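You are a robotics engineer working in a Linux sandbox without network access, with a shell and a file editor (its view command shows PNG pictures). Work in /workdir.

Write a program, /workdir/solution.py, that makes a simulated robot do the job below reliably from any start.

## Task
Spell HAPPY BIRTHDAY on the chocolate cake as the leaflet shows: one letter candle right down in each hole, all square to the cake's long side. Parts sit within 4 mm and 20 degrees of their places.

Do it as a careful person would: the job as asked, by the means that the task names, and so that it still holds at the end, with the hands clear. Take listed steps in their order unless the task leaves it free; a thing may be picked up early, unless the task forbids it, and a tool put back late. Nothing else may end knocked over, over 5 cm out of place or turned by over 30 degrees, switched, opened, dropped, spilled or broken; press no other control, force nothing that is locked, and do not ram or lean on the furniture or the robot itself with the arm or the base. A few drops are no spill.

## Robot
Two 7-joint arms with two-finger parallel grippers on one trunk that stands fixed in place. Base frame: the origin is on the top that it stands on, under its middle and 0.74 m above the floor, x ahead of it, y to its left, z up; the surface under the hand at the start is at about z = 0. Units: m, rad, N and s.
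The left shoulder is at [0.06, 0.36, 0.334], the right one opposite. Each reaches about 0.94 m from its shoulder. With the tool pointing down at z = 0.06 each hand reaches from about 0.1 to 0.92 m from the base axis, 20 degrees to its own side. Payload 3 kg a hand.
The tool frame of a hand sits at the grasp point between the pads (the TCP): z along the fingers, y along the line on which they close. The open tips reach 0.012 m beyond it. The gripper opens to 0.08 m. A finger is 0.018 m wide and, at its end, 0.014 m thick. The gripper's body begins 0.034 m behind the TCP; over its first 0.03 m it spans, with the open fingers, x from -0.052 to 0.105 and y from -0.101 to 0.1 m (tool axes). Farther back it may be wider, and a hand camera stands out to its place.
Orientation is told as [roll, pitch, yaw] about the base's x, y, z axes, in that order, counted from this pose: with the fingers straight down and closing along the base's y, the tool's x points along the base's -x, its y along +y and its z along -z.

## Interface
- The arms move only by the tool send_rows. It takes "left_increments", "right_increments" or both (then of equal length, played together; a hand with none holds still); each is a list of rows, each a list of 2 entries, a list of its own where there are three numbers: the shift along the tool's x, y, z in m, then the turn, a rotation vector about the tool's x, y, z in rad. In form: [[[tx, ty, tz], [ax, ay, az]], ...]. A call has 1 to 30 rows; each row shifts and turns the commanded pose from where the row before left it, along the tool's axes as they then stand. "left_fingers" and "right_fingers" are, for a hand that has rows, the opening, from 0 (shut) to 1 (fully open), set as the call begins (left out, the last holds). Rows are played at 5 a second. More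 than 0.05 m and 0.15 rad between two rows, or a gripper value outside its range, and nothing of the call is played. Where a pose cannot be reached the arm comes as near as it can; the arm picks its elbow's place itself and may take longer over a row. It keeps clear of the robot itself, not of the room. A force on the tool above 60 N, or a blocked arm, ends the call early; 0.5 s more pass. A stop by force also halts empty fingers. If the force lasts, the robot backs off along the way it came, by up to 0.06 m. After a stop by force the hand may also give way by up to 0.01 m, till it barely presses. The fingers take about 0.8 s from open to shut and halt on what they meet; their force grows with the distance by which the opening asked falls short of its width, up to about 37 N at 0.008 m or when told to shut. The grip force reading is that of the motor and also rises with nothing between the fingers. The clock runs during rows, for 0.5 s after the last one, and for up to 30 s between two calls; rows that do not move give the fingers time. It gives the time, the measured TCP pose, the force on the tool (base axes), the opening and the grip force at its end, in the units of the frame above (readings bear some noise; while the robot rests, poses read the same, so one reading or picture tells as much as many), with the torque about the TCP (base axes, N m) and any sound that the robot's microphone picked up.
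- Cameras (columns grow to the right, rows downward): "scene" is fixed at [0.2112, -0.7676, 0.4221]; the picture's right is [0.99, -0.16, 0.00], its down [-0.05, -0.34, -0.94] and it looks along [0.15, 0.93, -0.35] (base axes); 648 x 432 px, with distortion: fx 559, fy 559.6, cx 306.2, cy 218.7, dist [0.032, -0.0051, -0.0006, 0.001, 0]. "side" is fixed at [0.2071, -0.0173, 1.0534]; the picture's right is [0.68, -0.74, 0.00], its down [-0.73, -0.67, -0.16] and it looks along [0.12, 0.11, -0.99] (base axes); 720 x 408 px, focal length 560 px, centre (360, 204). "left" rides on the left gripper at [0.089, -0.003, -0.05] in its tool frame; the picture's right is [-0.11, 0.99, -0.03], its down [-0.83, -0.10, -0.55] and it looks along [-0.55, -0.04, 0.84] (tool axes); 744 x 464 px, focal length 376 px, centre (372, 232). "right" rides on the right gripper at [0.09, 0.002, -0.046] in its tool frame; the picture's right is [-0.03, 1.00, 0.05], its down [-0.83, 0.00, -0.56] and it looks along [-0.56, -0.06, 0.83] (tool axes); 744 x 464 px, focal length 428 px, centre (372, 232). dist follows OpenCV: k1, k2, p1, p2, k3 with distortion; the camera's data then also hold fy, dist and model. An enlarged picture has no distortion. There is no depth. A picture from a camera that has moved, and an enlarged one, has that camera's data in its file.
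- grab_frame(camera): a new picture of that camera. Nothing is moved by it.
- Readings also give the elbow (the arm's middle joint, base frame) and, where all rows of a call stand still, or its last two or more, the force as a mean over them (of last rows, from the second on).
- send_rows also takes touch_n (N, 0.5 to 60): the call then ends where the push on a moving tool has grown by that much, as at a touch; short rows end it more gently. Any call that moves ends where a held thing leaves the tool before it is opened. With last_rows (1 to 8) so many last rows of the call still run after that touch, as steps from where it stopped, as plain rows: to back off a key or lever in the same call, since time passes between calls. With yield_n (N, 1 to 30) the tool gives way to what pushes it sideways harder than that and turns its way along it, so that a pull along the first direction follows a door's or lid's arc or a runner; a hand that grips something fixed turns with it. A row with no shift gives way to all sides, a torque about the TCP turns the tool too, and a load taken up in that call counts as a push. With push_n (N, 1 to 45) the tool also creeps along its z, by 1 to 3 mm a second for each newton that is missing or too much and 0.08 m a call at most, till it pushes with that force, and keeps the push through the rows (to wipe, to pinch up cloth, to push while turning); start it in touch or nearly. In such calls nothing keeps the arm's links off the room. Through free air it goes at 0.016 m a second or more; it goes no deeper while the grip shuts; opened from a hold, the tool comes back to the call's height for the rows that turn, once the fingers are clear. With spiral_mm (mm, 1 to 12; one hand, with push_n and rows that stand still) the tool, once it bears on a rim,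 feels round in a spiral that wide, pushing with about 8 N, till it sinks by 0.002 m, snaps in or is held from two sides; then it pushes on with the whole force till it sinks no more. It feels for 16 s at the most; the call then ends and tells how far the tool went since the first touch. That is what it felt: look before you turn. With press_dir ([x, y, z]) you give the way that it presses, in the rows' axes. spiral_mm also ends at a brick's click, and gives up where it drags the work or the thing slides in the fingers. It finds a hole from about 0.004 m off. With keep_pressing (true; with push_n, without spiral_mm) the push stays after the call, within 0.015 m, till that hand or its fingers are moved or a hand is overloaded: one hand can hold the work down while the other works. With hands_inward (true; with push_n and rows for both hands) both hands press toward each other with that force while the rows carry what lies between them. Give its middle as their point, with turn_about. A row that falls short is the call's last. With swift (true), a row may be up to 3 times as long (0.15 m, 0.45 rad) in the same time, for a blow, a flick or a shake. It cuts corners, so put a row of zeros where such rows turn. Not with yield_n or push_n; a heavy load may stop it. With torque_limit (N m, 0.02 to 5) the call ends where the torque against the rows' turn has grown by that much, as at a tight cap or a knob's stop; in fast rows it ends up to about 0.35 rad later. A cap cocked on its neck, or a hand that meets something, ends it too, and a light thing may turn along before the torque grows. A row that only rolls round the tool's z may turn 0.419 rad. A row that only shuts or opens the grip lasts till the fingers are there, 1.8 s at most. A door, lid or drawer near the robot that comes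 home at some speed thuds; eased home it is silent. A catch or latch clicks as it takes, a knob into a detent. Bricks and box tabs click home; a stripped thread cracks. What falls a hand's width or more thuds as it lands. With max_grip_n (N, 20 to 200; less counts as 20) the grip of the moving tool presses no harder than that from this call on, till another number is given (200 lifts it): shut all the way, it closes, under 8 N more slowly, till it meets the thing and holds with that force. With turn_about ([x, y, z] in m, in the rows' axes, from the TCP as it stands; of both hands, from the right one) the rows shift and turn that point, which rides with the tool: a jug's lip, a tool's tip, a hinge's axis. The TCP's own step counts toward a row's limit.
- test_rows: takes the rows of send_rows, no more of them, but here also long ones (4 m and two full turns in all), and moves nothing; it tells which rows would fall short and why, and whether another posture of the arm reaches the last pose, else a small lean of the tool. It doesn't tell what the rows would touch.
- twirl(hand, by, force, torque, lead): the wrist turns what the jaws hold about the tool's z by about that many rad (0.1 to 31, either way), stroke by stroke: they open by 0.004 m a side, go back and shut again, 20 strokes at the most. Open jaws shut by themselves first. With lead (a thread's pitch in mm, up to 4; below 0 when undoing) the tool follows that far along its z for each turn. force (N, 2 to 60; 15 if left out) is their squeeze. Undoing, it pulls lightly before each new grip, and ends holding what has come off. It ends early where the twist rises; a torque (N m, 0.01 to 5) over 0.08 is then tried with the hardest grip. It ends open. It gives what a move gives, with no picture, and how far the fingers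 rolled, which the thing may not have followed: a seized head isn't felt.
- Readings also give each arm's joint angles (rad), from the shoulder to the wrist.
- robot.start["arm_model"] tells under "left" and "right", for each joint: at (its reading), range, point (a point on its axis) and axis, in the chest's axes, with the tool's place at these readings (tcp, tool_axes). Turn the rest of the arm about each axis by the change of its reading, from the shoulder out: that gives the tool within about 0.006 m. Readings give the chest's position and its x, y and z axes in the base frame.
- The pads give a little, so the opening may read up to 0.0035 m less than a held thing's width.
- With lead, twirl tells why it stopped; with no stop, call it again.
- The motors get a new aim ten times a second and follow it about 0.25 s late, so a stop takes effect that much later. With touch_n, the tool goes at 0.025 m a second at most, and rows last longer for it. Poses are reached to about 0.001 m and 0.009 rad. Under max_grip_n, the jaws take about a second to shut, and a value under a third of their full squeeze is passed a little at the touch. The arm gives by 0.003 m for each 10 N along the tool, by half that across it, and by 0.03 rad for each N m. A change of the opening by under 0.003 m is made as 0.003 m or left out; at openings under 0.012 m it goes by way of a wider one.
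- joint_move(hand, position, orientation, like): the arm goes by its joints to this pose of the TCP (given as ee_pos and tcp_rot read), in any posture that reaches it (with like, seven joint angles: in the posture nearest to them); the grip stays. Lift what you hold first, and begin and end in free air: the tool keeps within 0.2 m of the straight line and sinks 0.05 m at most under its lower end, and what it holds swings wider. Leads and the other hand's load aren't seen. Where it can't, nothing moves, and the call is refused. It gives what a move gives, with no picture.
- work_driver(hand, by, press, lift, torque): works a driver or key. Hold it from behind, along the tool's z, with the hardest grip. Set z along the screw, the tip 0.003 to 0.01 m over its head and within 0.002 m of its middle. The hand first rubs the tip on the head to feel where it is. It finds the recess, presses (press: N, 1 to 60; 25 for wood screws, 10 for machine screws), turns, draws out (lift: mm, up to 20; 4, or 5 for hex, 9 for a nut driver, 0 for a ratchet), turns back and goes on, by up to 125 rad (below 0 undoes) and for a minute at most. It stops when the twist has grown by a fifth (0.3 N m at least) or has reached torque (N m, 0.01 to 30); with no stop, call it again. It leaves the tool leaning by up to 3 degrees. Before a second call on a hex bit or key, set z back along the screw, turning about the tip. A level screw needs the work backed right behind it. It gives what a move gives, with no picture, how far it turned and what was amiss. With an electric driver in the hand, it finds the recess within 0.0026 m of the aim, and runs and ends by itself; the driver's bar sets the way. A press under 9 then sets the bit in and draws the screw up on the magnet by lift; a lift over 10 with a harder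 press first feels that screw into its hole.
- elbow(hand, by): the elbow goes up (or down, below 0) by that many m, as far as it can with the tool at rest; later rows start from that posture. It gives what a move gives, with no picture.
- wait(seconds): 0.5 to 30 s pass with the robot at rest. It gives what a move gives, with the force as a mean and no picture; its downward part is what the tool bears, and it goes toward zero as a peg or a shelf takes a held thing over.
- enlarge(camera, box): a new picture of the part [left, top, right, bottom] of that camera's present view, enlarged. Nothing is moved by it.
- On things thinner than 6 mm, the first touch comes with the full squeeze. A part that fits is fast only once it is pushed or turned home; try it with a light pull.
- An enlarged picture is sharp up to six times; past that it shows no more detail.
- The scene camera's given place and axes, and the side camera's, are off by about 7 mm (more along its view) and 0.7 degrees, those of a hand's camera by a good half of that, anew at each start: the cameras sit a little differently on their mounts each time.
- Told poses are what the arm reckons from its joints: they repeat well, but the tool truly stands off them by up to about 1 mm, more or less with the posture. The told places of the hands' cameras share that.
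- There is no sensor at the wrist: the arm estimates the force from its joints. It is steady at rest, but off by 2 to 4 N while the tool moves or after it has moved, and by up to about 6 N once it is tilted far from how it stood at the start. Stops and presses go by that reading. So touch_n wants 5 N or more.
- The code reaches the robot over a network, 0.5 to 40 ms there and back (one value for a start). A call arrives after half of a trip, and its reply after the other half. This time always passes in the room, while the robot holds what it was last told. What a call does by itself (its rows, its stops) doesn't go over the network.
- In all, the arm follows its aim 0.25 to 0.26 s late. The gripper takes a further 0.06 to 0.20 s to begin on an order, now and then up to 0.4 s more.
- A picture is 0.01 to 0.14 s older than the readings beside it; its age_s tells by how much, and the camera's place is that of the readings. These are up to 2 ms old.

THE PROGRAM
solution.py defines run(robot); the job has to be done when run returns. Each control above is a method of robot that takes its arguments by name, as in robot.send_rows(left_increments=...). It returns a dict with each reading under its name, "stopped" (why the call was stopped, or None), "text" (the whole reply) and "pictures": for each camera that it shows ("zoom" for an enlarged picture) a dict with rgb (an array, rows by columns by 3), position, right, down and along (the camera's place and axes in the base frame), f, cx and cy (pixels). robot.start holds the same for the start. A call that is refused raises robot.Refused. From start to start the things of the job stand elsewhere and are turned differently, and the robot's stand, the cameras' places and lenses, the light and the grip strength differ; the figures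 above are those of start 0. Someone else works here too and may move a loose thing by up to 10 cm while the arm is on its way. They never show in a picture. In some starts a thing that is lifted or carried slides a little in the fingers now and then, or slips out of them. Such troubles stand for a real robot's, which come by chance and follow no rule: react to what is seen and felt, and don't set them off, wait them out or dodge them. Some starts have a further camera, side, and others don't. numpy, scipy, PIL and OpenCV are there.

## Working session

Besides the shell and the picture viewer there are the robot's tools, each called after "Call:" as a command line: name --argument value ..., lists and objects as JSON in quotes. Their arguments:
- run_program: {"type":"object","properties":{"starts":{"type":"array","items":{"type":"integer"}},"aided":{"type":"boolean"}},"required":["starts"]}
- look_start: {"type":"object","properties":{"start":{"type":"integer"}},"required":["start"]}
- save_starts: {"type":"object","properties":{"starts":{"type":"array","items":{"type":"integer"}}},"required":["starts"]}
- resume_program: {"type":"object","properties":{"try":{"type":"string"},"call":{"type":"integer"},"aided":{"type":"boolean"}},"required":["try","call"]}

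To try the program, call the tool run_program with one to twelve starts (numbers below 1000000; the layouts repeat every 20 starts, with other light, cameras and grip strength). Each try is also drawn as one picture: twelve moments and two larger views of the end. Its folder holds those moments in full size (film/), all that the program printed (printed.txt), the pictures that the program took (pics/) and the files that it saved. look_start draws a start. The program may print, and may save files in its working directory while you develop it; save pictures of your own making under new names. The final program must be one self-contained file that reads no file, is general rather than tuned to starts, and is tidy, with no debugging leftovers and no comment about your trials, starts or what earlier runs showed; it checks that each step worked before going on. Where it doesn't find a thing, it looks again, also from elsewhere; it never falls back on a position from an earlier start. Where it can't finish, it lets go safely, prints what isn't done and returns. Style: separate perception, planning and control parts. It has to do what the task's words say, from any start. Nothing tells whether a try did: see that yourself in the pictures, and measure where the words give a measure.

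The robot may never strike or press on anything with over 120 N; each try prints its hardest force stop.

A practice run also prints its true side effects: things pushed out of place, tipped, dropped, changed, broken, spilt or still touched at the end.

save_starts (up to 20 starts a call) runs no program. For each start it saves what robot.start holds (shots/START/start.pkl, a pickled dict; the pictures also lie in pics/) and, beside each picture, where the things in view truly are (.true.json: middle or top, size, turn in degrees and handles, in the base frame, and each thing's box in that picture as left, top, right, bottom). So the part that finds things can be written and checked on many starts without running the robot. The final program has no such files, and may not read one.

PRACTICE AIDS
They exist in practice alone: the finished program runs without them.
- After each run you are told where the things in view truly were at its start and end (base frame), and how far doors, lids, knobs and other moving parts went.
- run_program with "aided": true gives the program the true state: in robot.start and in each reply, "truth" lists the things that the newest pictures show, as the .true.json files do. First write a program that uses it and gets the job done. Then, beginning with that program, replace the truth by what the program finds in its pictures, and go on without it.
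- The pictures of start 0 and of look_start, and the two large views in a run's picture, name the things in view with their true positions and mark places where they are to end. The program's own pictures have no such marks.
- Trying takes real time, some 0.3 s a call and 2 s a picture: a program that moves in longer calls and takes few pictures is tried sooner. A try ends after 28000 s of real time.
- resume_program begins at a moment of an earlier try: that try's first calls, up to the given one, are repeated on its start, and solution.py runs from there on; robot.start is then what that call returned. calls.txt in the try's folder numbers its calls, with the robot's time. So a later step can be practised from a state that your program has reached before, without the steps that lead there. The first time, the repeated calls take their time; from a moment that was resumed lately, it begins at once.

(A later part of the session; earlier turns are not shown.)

```bash
cd /workdir && ls -la src tmp | head -80 && cat build.sh && wc -l src/*.py && cat src/a_head.py src/b_models.py
```

```text
src:
total 116
drwxr-xr-x 2 agent agent  4096 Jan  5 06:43 .
drwxr-xr-x 8 agent agent  4096 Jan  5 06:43 ..
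-rw-r--r-- 1 agent agent  3890 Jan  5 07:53 a_head.py
-rw-r--r-- 1 agent agent 10348 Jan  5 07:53 b_models.py
-rw-r--r-- 1 agent agent  2832 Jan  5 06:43 c1_pic.py
-rw-r--r-- 1 agent agent  8413 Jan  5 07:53 c2_cake.py
-rw-r--r-- 1 agent agent 12147 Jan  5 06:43 c3_candle.py
-rw-r--r-- 1 agent agent  4972 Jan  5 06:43 c4_stand.py
-rw-r--r-- 1 agent agent 12210 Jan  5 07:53 d_plan.py
-rw-r--r-- 1 agent agent 16918 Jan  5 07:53 e_choose.py
-rw-r--r-- 1 agent agent  5582 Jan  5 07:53 f_control.py
-rw-r--r-- 1 agent agent 12432 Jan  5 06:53 g_job.py

tmp:
total 6676
drwxr-xr-x 3 agent agent    4096 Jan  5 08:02 .
drwxr-xr-x 8 agent agent    4096 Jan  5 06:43 ..
-rw-r--r-- 1 agent agent   50554 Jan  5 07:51 S.pkl
-rw-r--r-- 1 agent agent    1683 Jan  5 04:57 base.py
-rw-r--r-- 1 agent agent    5875 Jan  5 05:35 cal1.pkl
-rw-r--r-- 1 agent agent    1537 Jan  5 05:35 cal1.py
-rw-r--r-- 1 agent agent    4424 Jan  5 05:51 cal2.pkl
-rw-r--r-- 1 agent agent    1908 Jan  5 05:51 cal2.py
-rw-r--r-- 1 agent agent    1638 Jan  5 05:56 col.py
-rw-r--r-- 1 agent agent    3547 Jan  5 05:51 dev1.py
-rw-r--r-- 1 agent agent    5105 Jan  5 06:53 devtail.py
-rw-r--r-- 1 agent agent     259 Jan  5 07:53 ed.py
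-rw-r--r-- 1 agent agent     853 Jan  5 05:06 feas.py
-rw-r--r-- 1 agent agent    1632 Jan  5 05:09 feas2.py
-rw-r--r-- 1 agent agent    1982 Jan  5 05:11 feas3.py
-rw-r--r-- 1 agent agent    1140 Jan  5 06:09 head0.py
-rw-r--r-- 1 agent agent    1071 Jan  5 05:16 job1.py
-rw-r--r-- 1 agent agent     665 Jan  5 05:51 job2.py
-rw-r--r-- 1 agent agent    1842 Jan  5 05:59 job3.py
-rw-r--r-- 1 agent agent    1368 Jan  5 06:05 job4.py
-rw-r--r-- 1 agent agent    1512 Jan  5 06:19 job5.py
-rw-r--r-- 1 agent agent     283 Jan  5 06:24 job6.py
-rw-r--r-- 1 agent agent    1007 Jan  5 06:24 job7.py
-rw-r--r-- 1 agent agent    1139 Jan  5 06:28 job8.py
-rw-r--r-- 1 agent agent    2554 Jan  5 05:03 kin0.py
-rw-r--r-- 1 agent agent    2992 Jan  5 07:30 ld.py
-rw-r--r-- 1 agent agent 1743771 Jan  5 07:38 m.png
-rw-r--r-- 1 agent agent     556 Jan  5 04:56 mont.py
-rw-r--r-- 1 agent agent     611 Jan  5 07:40 near.txt
-rw-r--r-- 1 agent agent     749 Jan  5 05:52 rect.py
-rw-r--r-- 1 agent agent 2902159 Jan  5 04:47 scenes0.png
-rw-r--r-- 1 agent agent 1927613 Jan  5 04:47 scenes1.png
drwxr-xr-x 2 agent agent    4096 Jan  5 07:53 src_v1
-rw-r--r-- 1 agent agent    1252 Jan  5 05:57 t1.py
-rw-r--r-- 1 agent agent    1269 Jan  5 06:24 t2.py
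-rw-r--r-- 1 agent agent     917 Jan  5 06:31 t3.py
-rw-r--r-- 1 agent agent    1453 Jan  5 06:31 t4.py
-rw-r--r-- 1 agent agent    1361 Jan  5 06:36 t5.py
-rw-r--r-- 1 agent agent    1726 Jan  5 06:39 t6.py
-rw-r--r-- 1 agent agent     376 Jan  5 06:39 t7.py
-rw-r--r-- 1 agent agent     922 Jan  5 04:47 tab.py
-rw-r--r-- 1 agent agent     339 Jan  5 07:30 u1.py
-rw-r--r-- 1 agent agent    1552 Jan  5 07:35 u2.py
-rw-r--r-- 1 agent agent    1480 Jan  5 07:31 u3.py
-rw-r--r-- 1 agent agent    1196 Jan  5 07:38 u4.py
-rw-r--r-- 1 agent agent     973 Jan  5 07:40 u5.py
-rw-r--r-- 1 agent agent     359 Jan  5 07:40 u6.py
-rw-r--r-- 1 agent agent     774 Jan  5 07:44 u7.py
-rw-r--r-- 1 agent agent    1242 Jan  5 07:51 u8.py
-rw-r--r-- 1 agent agent    2108 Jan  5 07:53 v1.py
-rw-r--r-- 1 agent agent     862 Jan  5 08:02 v2.py
#!/bin/bash
cd /workdir
cat src/*.py > solution.py
[ "$1" = dev ] && cat tmp/devtail.py >> solution.py
python -c "import ast;ast.parse(open('/workdir/solution.py').read())"; wc -l solution.py
  127 src/a_head.py
  210 src/b_models.py
   73 src/c1_pic.py
  151 src/c2_cake.py
  214 src/c3_candle.py
   85 src/c4_stand.py
  219 src/d_plan.py
  303 src/e_choose.py
  109 src/f_control.py
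  266 src/g_job.py
 1757 total
"""Spell HAPPY BIRTHDAY on the cake with the letter candles.

One hand carries a candle while the other hand's camera watches. Both cameras measure the spike
against the rings on the cake, and the spike is then led down into its hole.

Parts: geometry, models of the things, perception, planning, control, and the job itself.
"""
from collections import Counter
from dataclasses import dataclass, field, replace
from itertools import combinations, product

import cv2
import numpy as np
from scipy.optimize import least_squares, linear_sum_assignment
from scipy.sparse.csgraph import dijkstra
from scipy.spatial.transform import Rotation

HANDS = ("left", "right")
OTHER = {"left": "right", "right": "left"}
SIDE = {"left": 1.0, "right": -1.0}
MM = 0.001
X, Y, Z = np.eye(3)
TOOL_DOWN = np.diag([-1.0, 1.0, -1.0])


class Setback(Exception):
    """A step did not work; the job gets clear and tries again."""


class Surprise(Setback):
    """Things aren't where they were; the job has to take stock anew."""


# ======================================================================================
# Geometry
# ======================================================================================

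def unit(v):
    v = np.asarray(v, float)
    return v / np.maximum(np.linalg.norm(v, axis=-1, keepdims=True), 1e-12)


def turn(rotvec):
    return Rotation.from_rotvec(rotvec).as_matrix()


def rotvec_of(matrix):
    return Rotation.from_matrix(matrix).as_rotvec()


def angle_between(a, b):
    return float(np.arccos(np.clip(unit(a) @ unit(b), -1, 1)))


def swing(a, b):
    """The smallest rotation that takes direction a to direction b."""
    return turn(unit(np.cross(a, b)) * angle_between(a, b))


def direction(azimuth, elevation):
    return np.array([np.cos(azimuth) * np.cos(elevation), np.sin(azimuth) * np.cos(elevation), np.sin(elevation)])


def around(points, reach):
    return (np.reshape(points, (-1, 1, 3)) + reach * np.vstack([np.eye(3), -np.eye(3)])).reshape(-1, 3)


class Pose:
    """A rigid transform: rotation R, then shift p."""

    def __init__(self, p=(0, 0, 0), R=np.eye(3)):
        self.p, self.R = np.array(p, float), np.array(R, float)

    def __matmul__(self, other):
        return Pose(self(other.p), self.R @ other.R)

    def __call__(self, points):
        return np.asarray(points) @ self.R.T + self.p

    def inv(self):
        return Pose(-self.R.T @ self.p, self.R.T)

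    def local(self, points):
        return (np.asarray(points) - self.p) @ self.R

    def shifted(self, shift):
        return Pose(self.p + shift, self.R)

    def angle_to(self, other):
        return np.linalg.norm(rotvec_of(self.R.T @ other.R))

    def nudged(self, twist):
        """Moved by (shift, rotation vector) in its own axes."""
        return self @ Pose(twist[:3], turn(twist[3:6]))


@dataclass
class Box:
    pose: Pose
    half: np.ndarray

    @staticmethod
    def between(frame, low, high):
        low, high = np.asarray(low, float), np.asarray(high, float)
        return Box(frame @ Pose((low + high) / 2), np.abs(high - low) / 2)

    def distance(self, points):
        d = np.abs(self.pose.local(points)) - self.half
        return np.linalg.norm(np.maximum(d, 0), axis=-1) + np.minimum(d.max(axis=-1), 0)

    def hides(self, eye, points):
        """For each point, whether the box lies on the line of sight to it."""
        start = self.pose.local(eye)
        step = self.pose.local(points) - start
        step = np.where(np.abs(step) < 1e-9, 1e-9, step)
        a, b = (-self.half - start) / step, (self.half - start) / step
        enter, leave = np.minimum(a, b).max(axis=-1), np.maximum(a, b).min(axis=-1)
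        return (enter < leave) & (enter < 1) & (leave > 0)


def hidden(eye, points, boxes):
    mask = np.zeros(np.shape(points)[:-1], bool)
    for box in boxes:
        mask |= box.hides(eye, points)
    return mask


# ======================================================================================
# Models of the things. Sizes are nominal; one scale, measured on the cake, applies to all.
# ======================================================================================

GREETING = "HAPPYBIRTHDAY"                  # in the order of the leaflet's steps
WORK_CENTRE = np.array([0.35, 0, 0.065])    # the middle of the table in front of the robot, at a cake's height

# Cake frame: origin in the middle of its top, x to the reader's right, y away from the reader.
HOLES = np.array([(30 * (k - 2), 32, 0) for k in range(5)] + [(30 * (k - 3.5), -32, 0) for k in range(8)]) * MM
RING_INNER, RING_OUTER = 2.6 * MM, 5.3 * MM
RING_RIM = 6 * MM * np.array([X, Y, -X, -Y])
BORDER, INSIDE_BORDER = (np.array([(t, side * (75.6 - inset), 0) for t in range(-110, 111, 20) for side in (-1, 1)]
                                  + [(side * (128.7 - inset), t, 0) for t in range(-56, 57, 14) for side in (-1, 1)]) * MM
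                         for inset in (0, 9))
CAKE_HEIGHT, CAKE_DEPTH = 66.8 * MM, 24.8 * MM
STAND_HEIGHT, STAND_DEPTH = 26 * MM, 19.5 * MM
LEAFLET_SIZE = (0.42, 0.315)                # at the most

# Candle frame: origin at the spike's tip, z up the spike, x to the reader's right.
SPIKE_LENGTH, SPIKE_RADIUS, POINT_LENGTH, POINT_RADIUS = 30 * MM, 1.7 * MM, 4 * MM, 0.3 * MM
LETTER_HEIGHT, LETTER_THICKNESS, STROKE_RADIUS = 32 * MM, 9 * MM, 3.5 * MM


def bowl(u, v, width, height):
    return [(u + width * np.sin(t), v + height * np.cos(t)) for t in np.linspace(0, np.pi, 8)]


STEM = [(-9, 0), (-9, 25)]
STROKES = {                                 # middle lines of the strokes, in mm
    "H": [STEM, [(9, 0), (9, 25)], [(-9, 12), (9, 12)]],
    "A": [[(-9.5, 0), (0, 25), (9.5, 0)], [(-7, 6), (7, 6)]],
    "P": [STEM + bowl(2, 18, 7, 7) + [(-9, 11)]],
    "Y": [[(0, 0), (0, 12.5)], [(-9, 25), (0, 12.5), (9, 25)]],
    "B": [STEM + bowl(1, 19, 6, 6) + [(-9, 13)], [(-9, 13)] + bowl(2.5, 6.5, 6.5, 6.5) + [(-9, 0)]],
    "I": [[(0, 0), (0, 25)], [(-5, 0), (5, 0)], [(-5, 25), (5, 25)]],
    "R": [STEM + bowl(2, 18, 7, 7) + [(-9, 11)], [(0, 11), (9, 0)]],
    "T": [[(0, 0), (0, 25)], [(-9, 25), (9, 25)]],
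    "D": [STEM + bowl(-2, 12.5, 11, 12.5) + [(-9, 0)]],
}
SYMMETRIC = "HAYIT"                         # these read the same from both sides

# Colours as (log red/green, log blue/green). The white D counts as grey.
GREY, WOOD, CHOCOLATE = (0.0, 0.0), (0.21, -0.3), (0.32, -0.08)
COLOURS = {"H": (0.47, 0.19), "A": (0.15, -0.85), "P": (-0.45, 0.26), "Y": (-0.5, -0.52), "B": (0.5, -0.62),
           "I": (0.27, 0.54), "R": (0.92, 0.02), "T": (-0.85, -0.04), "D": GREY}


class Shape:
    """The solid of one letter candle."""

    def __init__(self, letter, scale):
        self.letter, self.scale = letter, scale
        self.radius, self.half_thickness = STROKE_RADIUS * scale, LETTER_THICKNESS * scale / 2
        self.length = (SPIKE_LENGTH + LETTER_HEIGHT) * scale
        self.middle = (SPIKE_LENGTH + LETTER_HEIGHT / 2) * scale * Z
        lines = [np.array([(u * MM, 0, v * MM + SPIKE_LENGTH + STROKE_RADIUS) for u, v in line]) * scale
                 for line in STROKES[letter]]
        self.corners = np.unique(np.vstack(lines), axis=0)
        self.segments = np.array([pair for line in lines for pair in zip(line, line[1:])])
        self.half_width = self.corners[:, 0].max() + self.radius
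        circle = np.array([(np.cos(t), 0, np.sin(t)) for t in np.arange(20) * np.pi / 10])
        disc = np.vstack([circle * self.radius + side * self.half_thickness * Y for side in (-1, 1)])
        self.pieces = (self.segments[:, :, None] + disc).reshape(len(self.segments), -1, 3)
        rim = [(corner, normal) for corner in self.corners for normal in circle]
        for a, b in self.segments:
            count = int(np.linalg.norm(b - a) / (1.1 * MM)) + 1
            rim += [(a + (b - a) * (k + 0.5) / count, side * unit(np.cross(b - a, Y)))
                    for k in range(count) for side in (-1, 1)]
        bases, normals = np.array(rim).transpose(1, 0, 2)
        outer = self.on_outline(bases + self.radius * normals)
        self.rim, self.rim_normals = (bases + self.radius * normals)[outer], normals[outer]

    def on_outline(self, points):
        a, span = self.segments[:, 0], self.segments[:, 1] - self.segments[:, 0]
        t = np.clip(np.sum((points[:, None] - a) * span, -1) / np.sum(span ** 2, -1), 0, 1)
        return np.linalg.norm(points[:, None] - a - t[..., None] * span, axis=-1).min(1) > 0.995 * self.radius

    def letter_edges(self, eye):
        """Points where the letter's surface turns away from the eye, with their outward directions."""
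        points, tangents, outward = [], [], []
        for side in (-1, 1):
            rim = self.rim + side * self.half_thickness * Y
            edge = (np.sum((eye - rim) * self.rim_normals, 1) > 0) != (side * eye[1] > self.half_thickness)
            points.append(rim[edge])
            tangents.append(np.cross(self.rim_normals[edge], Y))
            outward.append(self.rim_normals[edge] + side * Y)
            normals = side * unit(np.cross(eye - self.corners, Y))
            outer = self.on_outline(self.corners + self.radius * normals)
            for depth in np.linspace(-0.8, 0.8, 7) * self.half_thickness:
                points.append((self.corners + self.radius * normals)[outer] + depth * Y)
                tangents.append(np.tile(Y, (outer.sum(), 1)))
                outward.append(normals[outer])
        points = np.vstack(points)
        normals = unit(np.cross(np.vstack(tangents), eye - points))
        return points, normals * np.sign(np.sum(normals * np.vstack(outward), 1, keepdims=True))

    def spike_edges(self, eye):
        heights = np.r_[np.linspace(0.1, 0.9, 8) * POINT_LENGTH, np.linspace(POINT_LENGTH + MM, SPIKE_LENGTH, 26)]
        radii = np.interp(heights, [0, POINT_LENGTH], [POINT_RADIUS, SPIKE_RADIUS])[:, None] * self.scale
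        taper = np.where(heights < POINT_LENGTH, (SPIKE_RADIUS - POINT_RADIUS) / POINT_LENGTH, 0)[:, None]
        axis = heights[:, None] * self.scale * Z
        toward = unit(eye * [1, 1, 0])
        lean = np.clip(taper * (eye - axis)[:, 2:] / max(eye @ toward, MM), -0.95, 0.95)
        radial = np.vstack([lean * toward + side * np.sqrt(1 - lean ** 2) * np.cross(Z, toward) for side in (-1, 1)])
        twice = (2, 1)
        return np.tile(axis, twice) + np.tile(radii, twice) * radial, unit(radial - np.tile(taper, twice) * Z)


@dataclass(eq=False)
class Candle:
    shape: Shape
    pose: Pose
    colour: np.ndarray

    @property
    def letter(self):
        return self.shape.letter

    @property
    def middle(self):
        return self.pose(self.shape.middle)

    @property
    def upright(self):
        return self.pose.R[2, 2] > 0.9

    def box(self, margin=0.0, wick=0.0):
        half = np.array([self.shape.half_width, self.shape.half_thickness, LETTER_HEIGHT * self.shape.scale / 2]) + margin
        return Box.between(self.pose, self.shape.middle - half, self.shape.middle + half + wick * Z)

    def turned(self, rotvec):
        """Its pose after a turn about the letter's middle, in its own axes."""
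        R = self.pose.R @ turn(rotvec)
        return Pose(self.middle - R @ self.shape.middle, R)


@dataclass
class Cake:
    pose: Pose
    scale: float

    @property
    def holes(self):
        return self.pose(HOLES * self.scale)

    @property
    def table_height(self):
        return self.pose.p[2] - CAKE_HEIGHT * self.scale

    def box(self):
        """The cake up to the top of its piped border."""
        return Box.between(self.pose, np.array([-0.141, -0.088, -CAKE_HEIGHT]) * self.scale,
                           np.array([0.141, 0.088, 0.006]) * self.scale)

    def is_plain(self, points):
        """For each point on its top, whether there is just icing: no ring and no border."""
        inside = (np.abs(self.pose.local(points)) < INSIDE_BORDER.max(0) * self.scale)[:, :2].all(1)
        return inside & (np.linalg.norm(points[:, None] - self.holes, axis=2).min(1) > 9 * MM)

    def seat(self, hole):
        """The pose of a candle that is right down in this hole."""
        return self.pose @ Pose((HOLES[hole] - CAKE_DEPTH * Z) * self.scale)


@dataclass
class Scene:
    """What is known of the things on the table."""

    cake: Cake = None
    leaflet: Box = None
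    stands: list = field(default_factory=list)
    off_cake: list = field(default_factory=list)    # candles in the stands, or fallen
    on_cake: dict = field(default_factory=dict)     # candles in the cake, by hole
    done: set = field(default_factory=set)          # holes whose own letter sits right
    colours: dict = field(default_factory=COLOURS.copy)
    wood: tuple = WOOD
    chocolate: tuple = CHOCOLATE

    @property
    def backgrounds(self):
        return [self.wood, self.chocolate]

    @property
    def empty_holes(self):
        return [hole for hole in range(len(HOLES)) if hole not in self.on_cake]

    def remove(self, candle):
        self.off_cake = [other for other in self.off_cake if other is not candle]
        self.on_cake = {hole: other for hole, other in self.on_cake.items() if other is not candle}

    def move_cake(self, cake):
        for candle in self.on_cake.values():
            candle.pose = cake.pose @ self.cake.pose.inv() @ candle.pose
        self.cake = cake

    def things(self, without=None):
        """Boxes round the leaflet and the candles."""
        candles = [candle for candle in [*self.off_cake, *self.on_cake.values()] if candle is not without]
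        return [self.leaflet] * bool(self.leaflet) + [candle.box(MM, wick=4 * MM) for candle in candles]


def hand_boxes(tool, opening, mount):
    """Boxes round the fingers, the gripper, the wrist and, last, the camera."""
    boxes = [Box.between(tool, [-0.0115, side * opening / 2, top], [0.0115, side * (opening / 2 + thickness), bottom])
             for side in (-1, 1) for top, bottom, thickness in ((-0.012, 0.0125, 0.017), (-0.04, -0.005, 0.028))]
    return boxes + [Box.between(tool, [-0.03, -0.103, -0.11], [0.03, 0.103, -0.034]),
                    Box.between(tool, [-0.07, -0.07, -0.33], [0.07, 0.07, -0.1]),
                    Box.between(tool @ mount, [-0.022, -0.022, -0.04], [0.022, 0.022, 0.004])]
```

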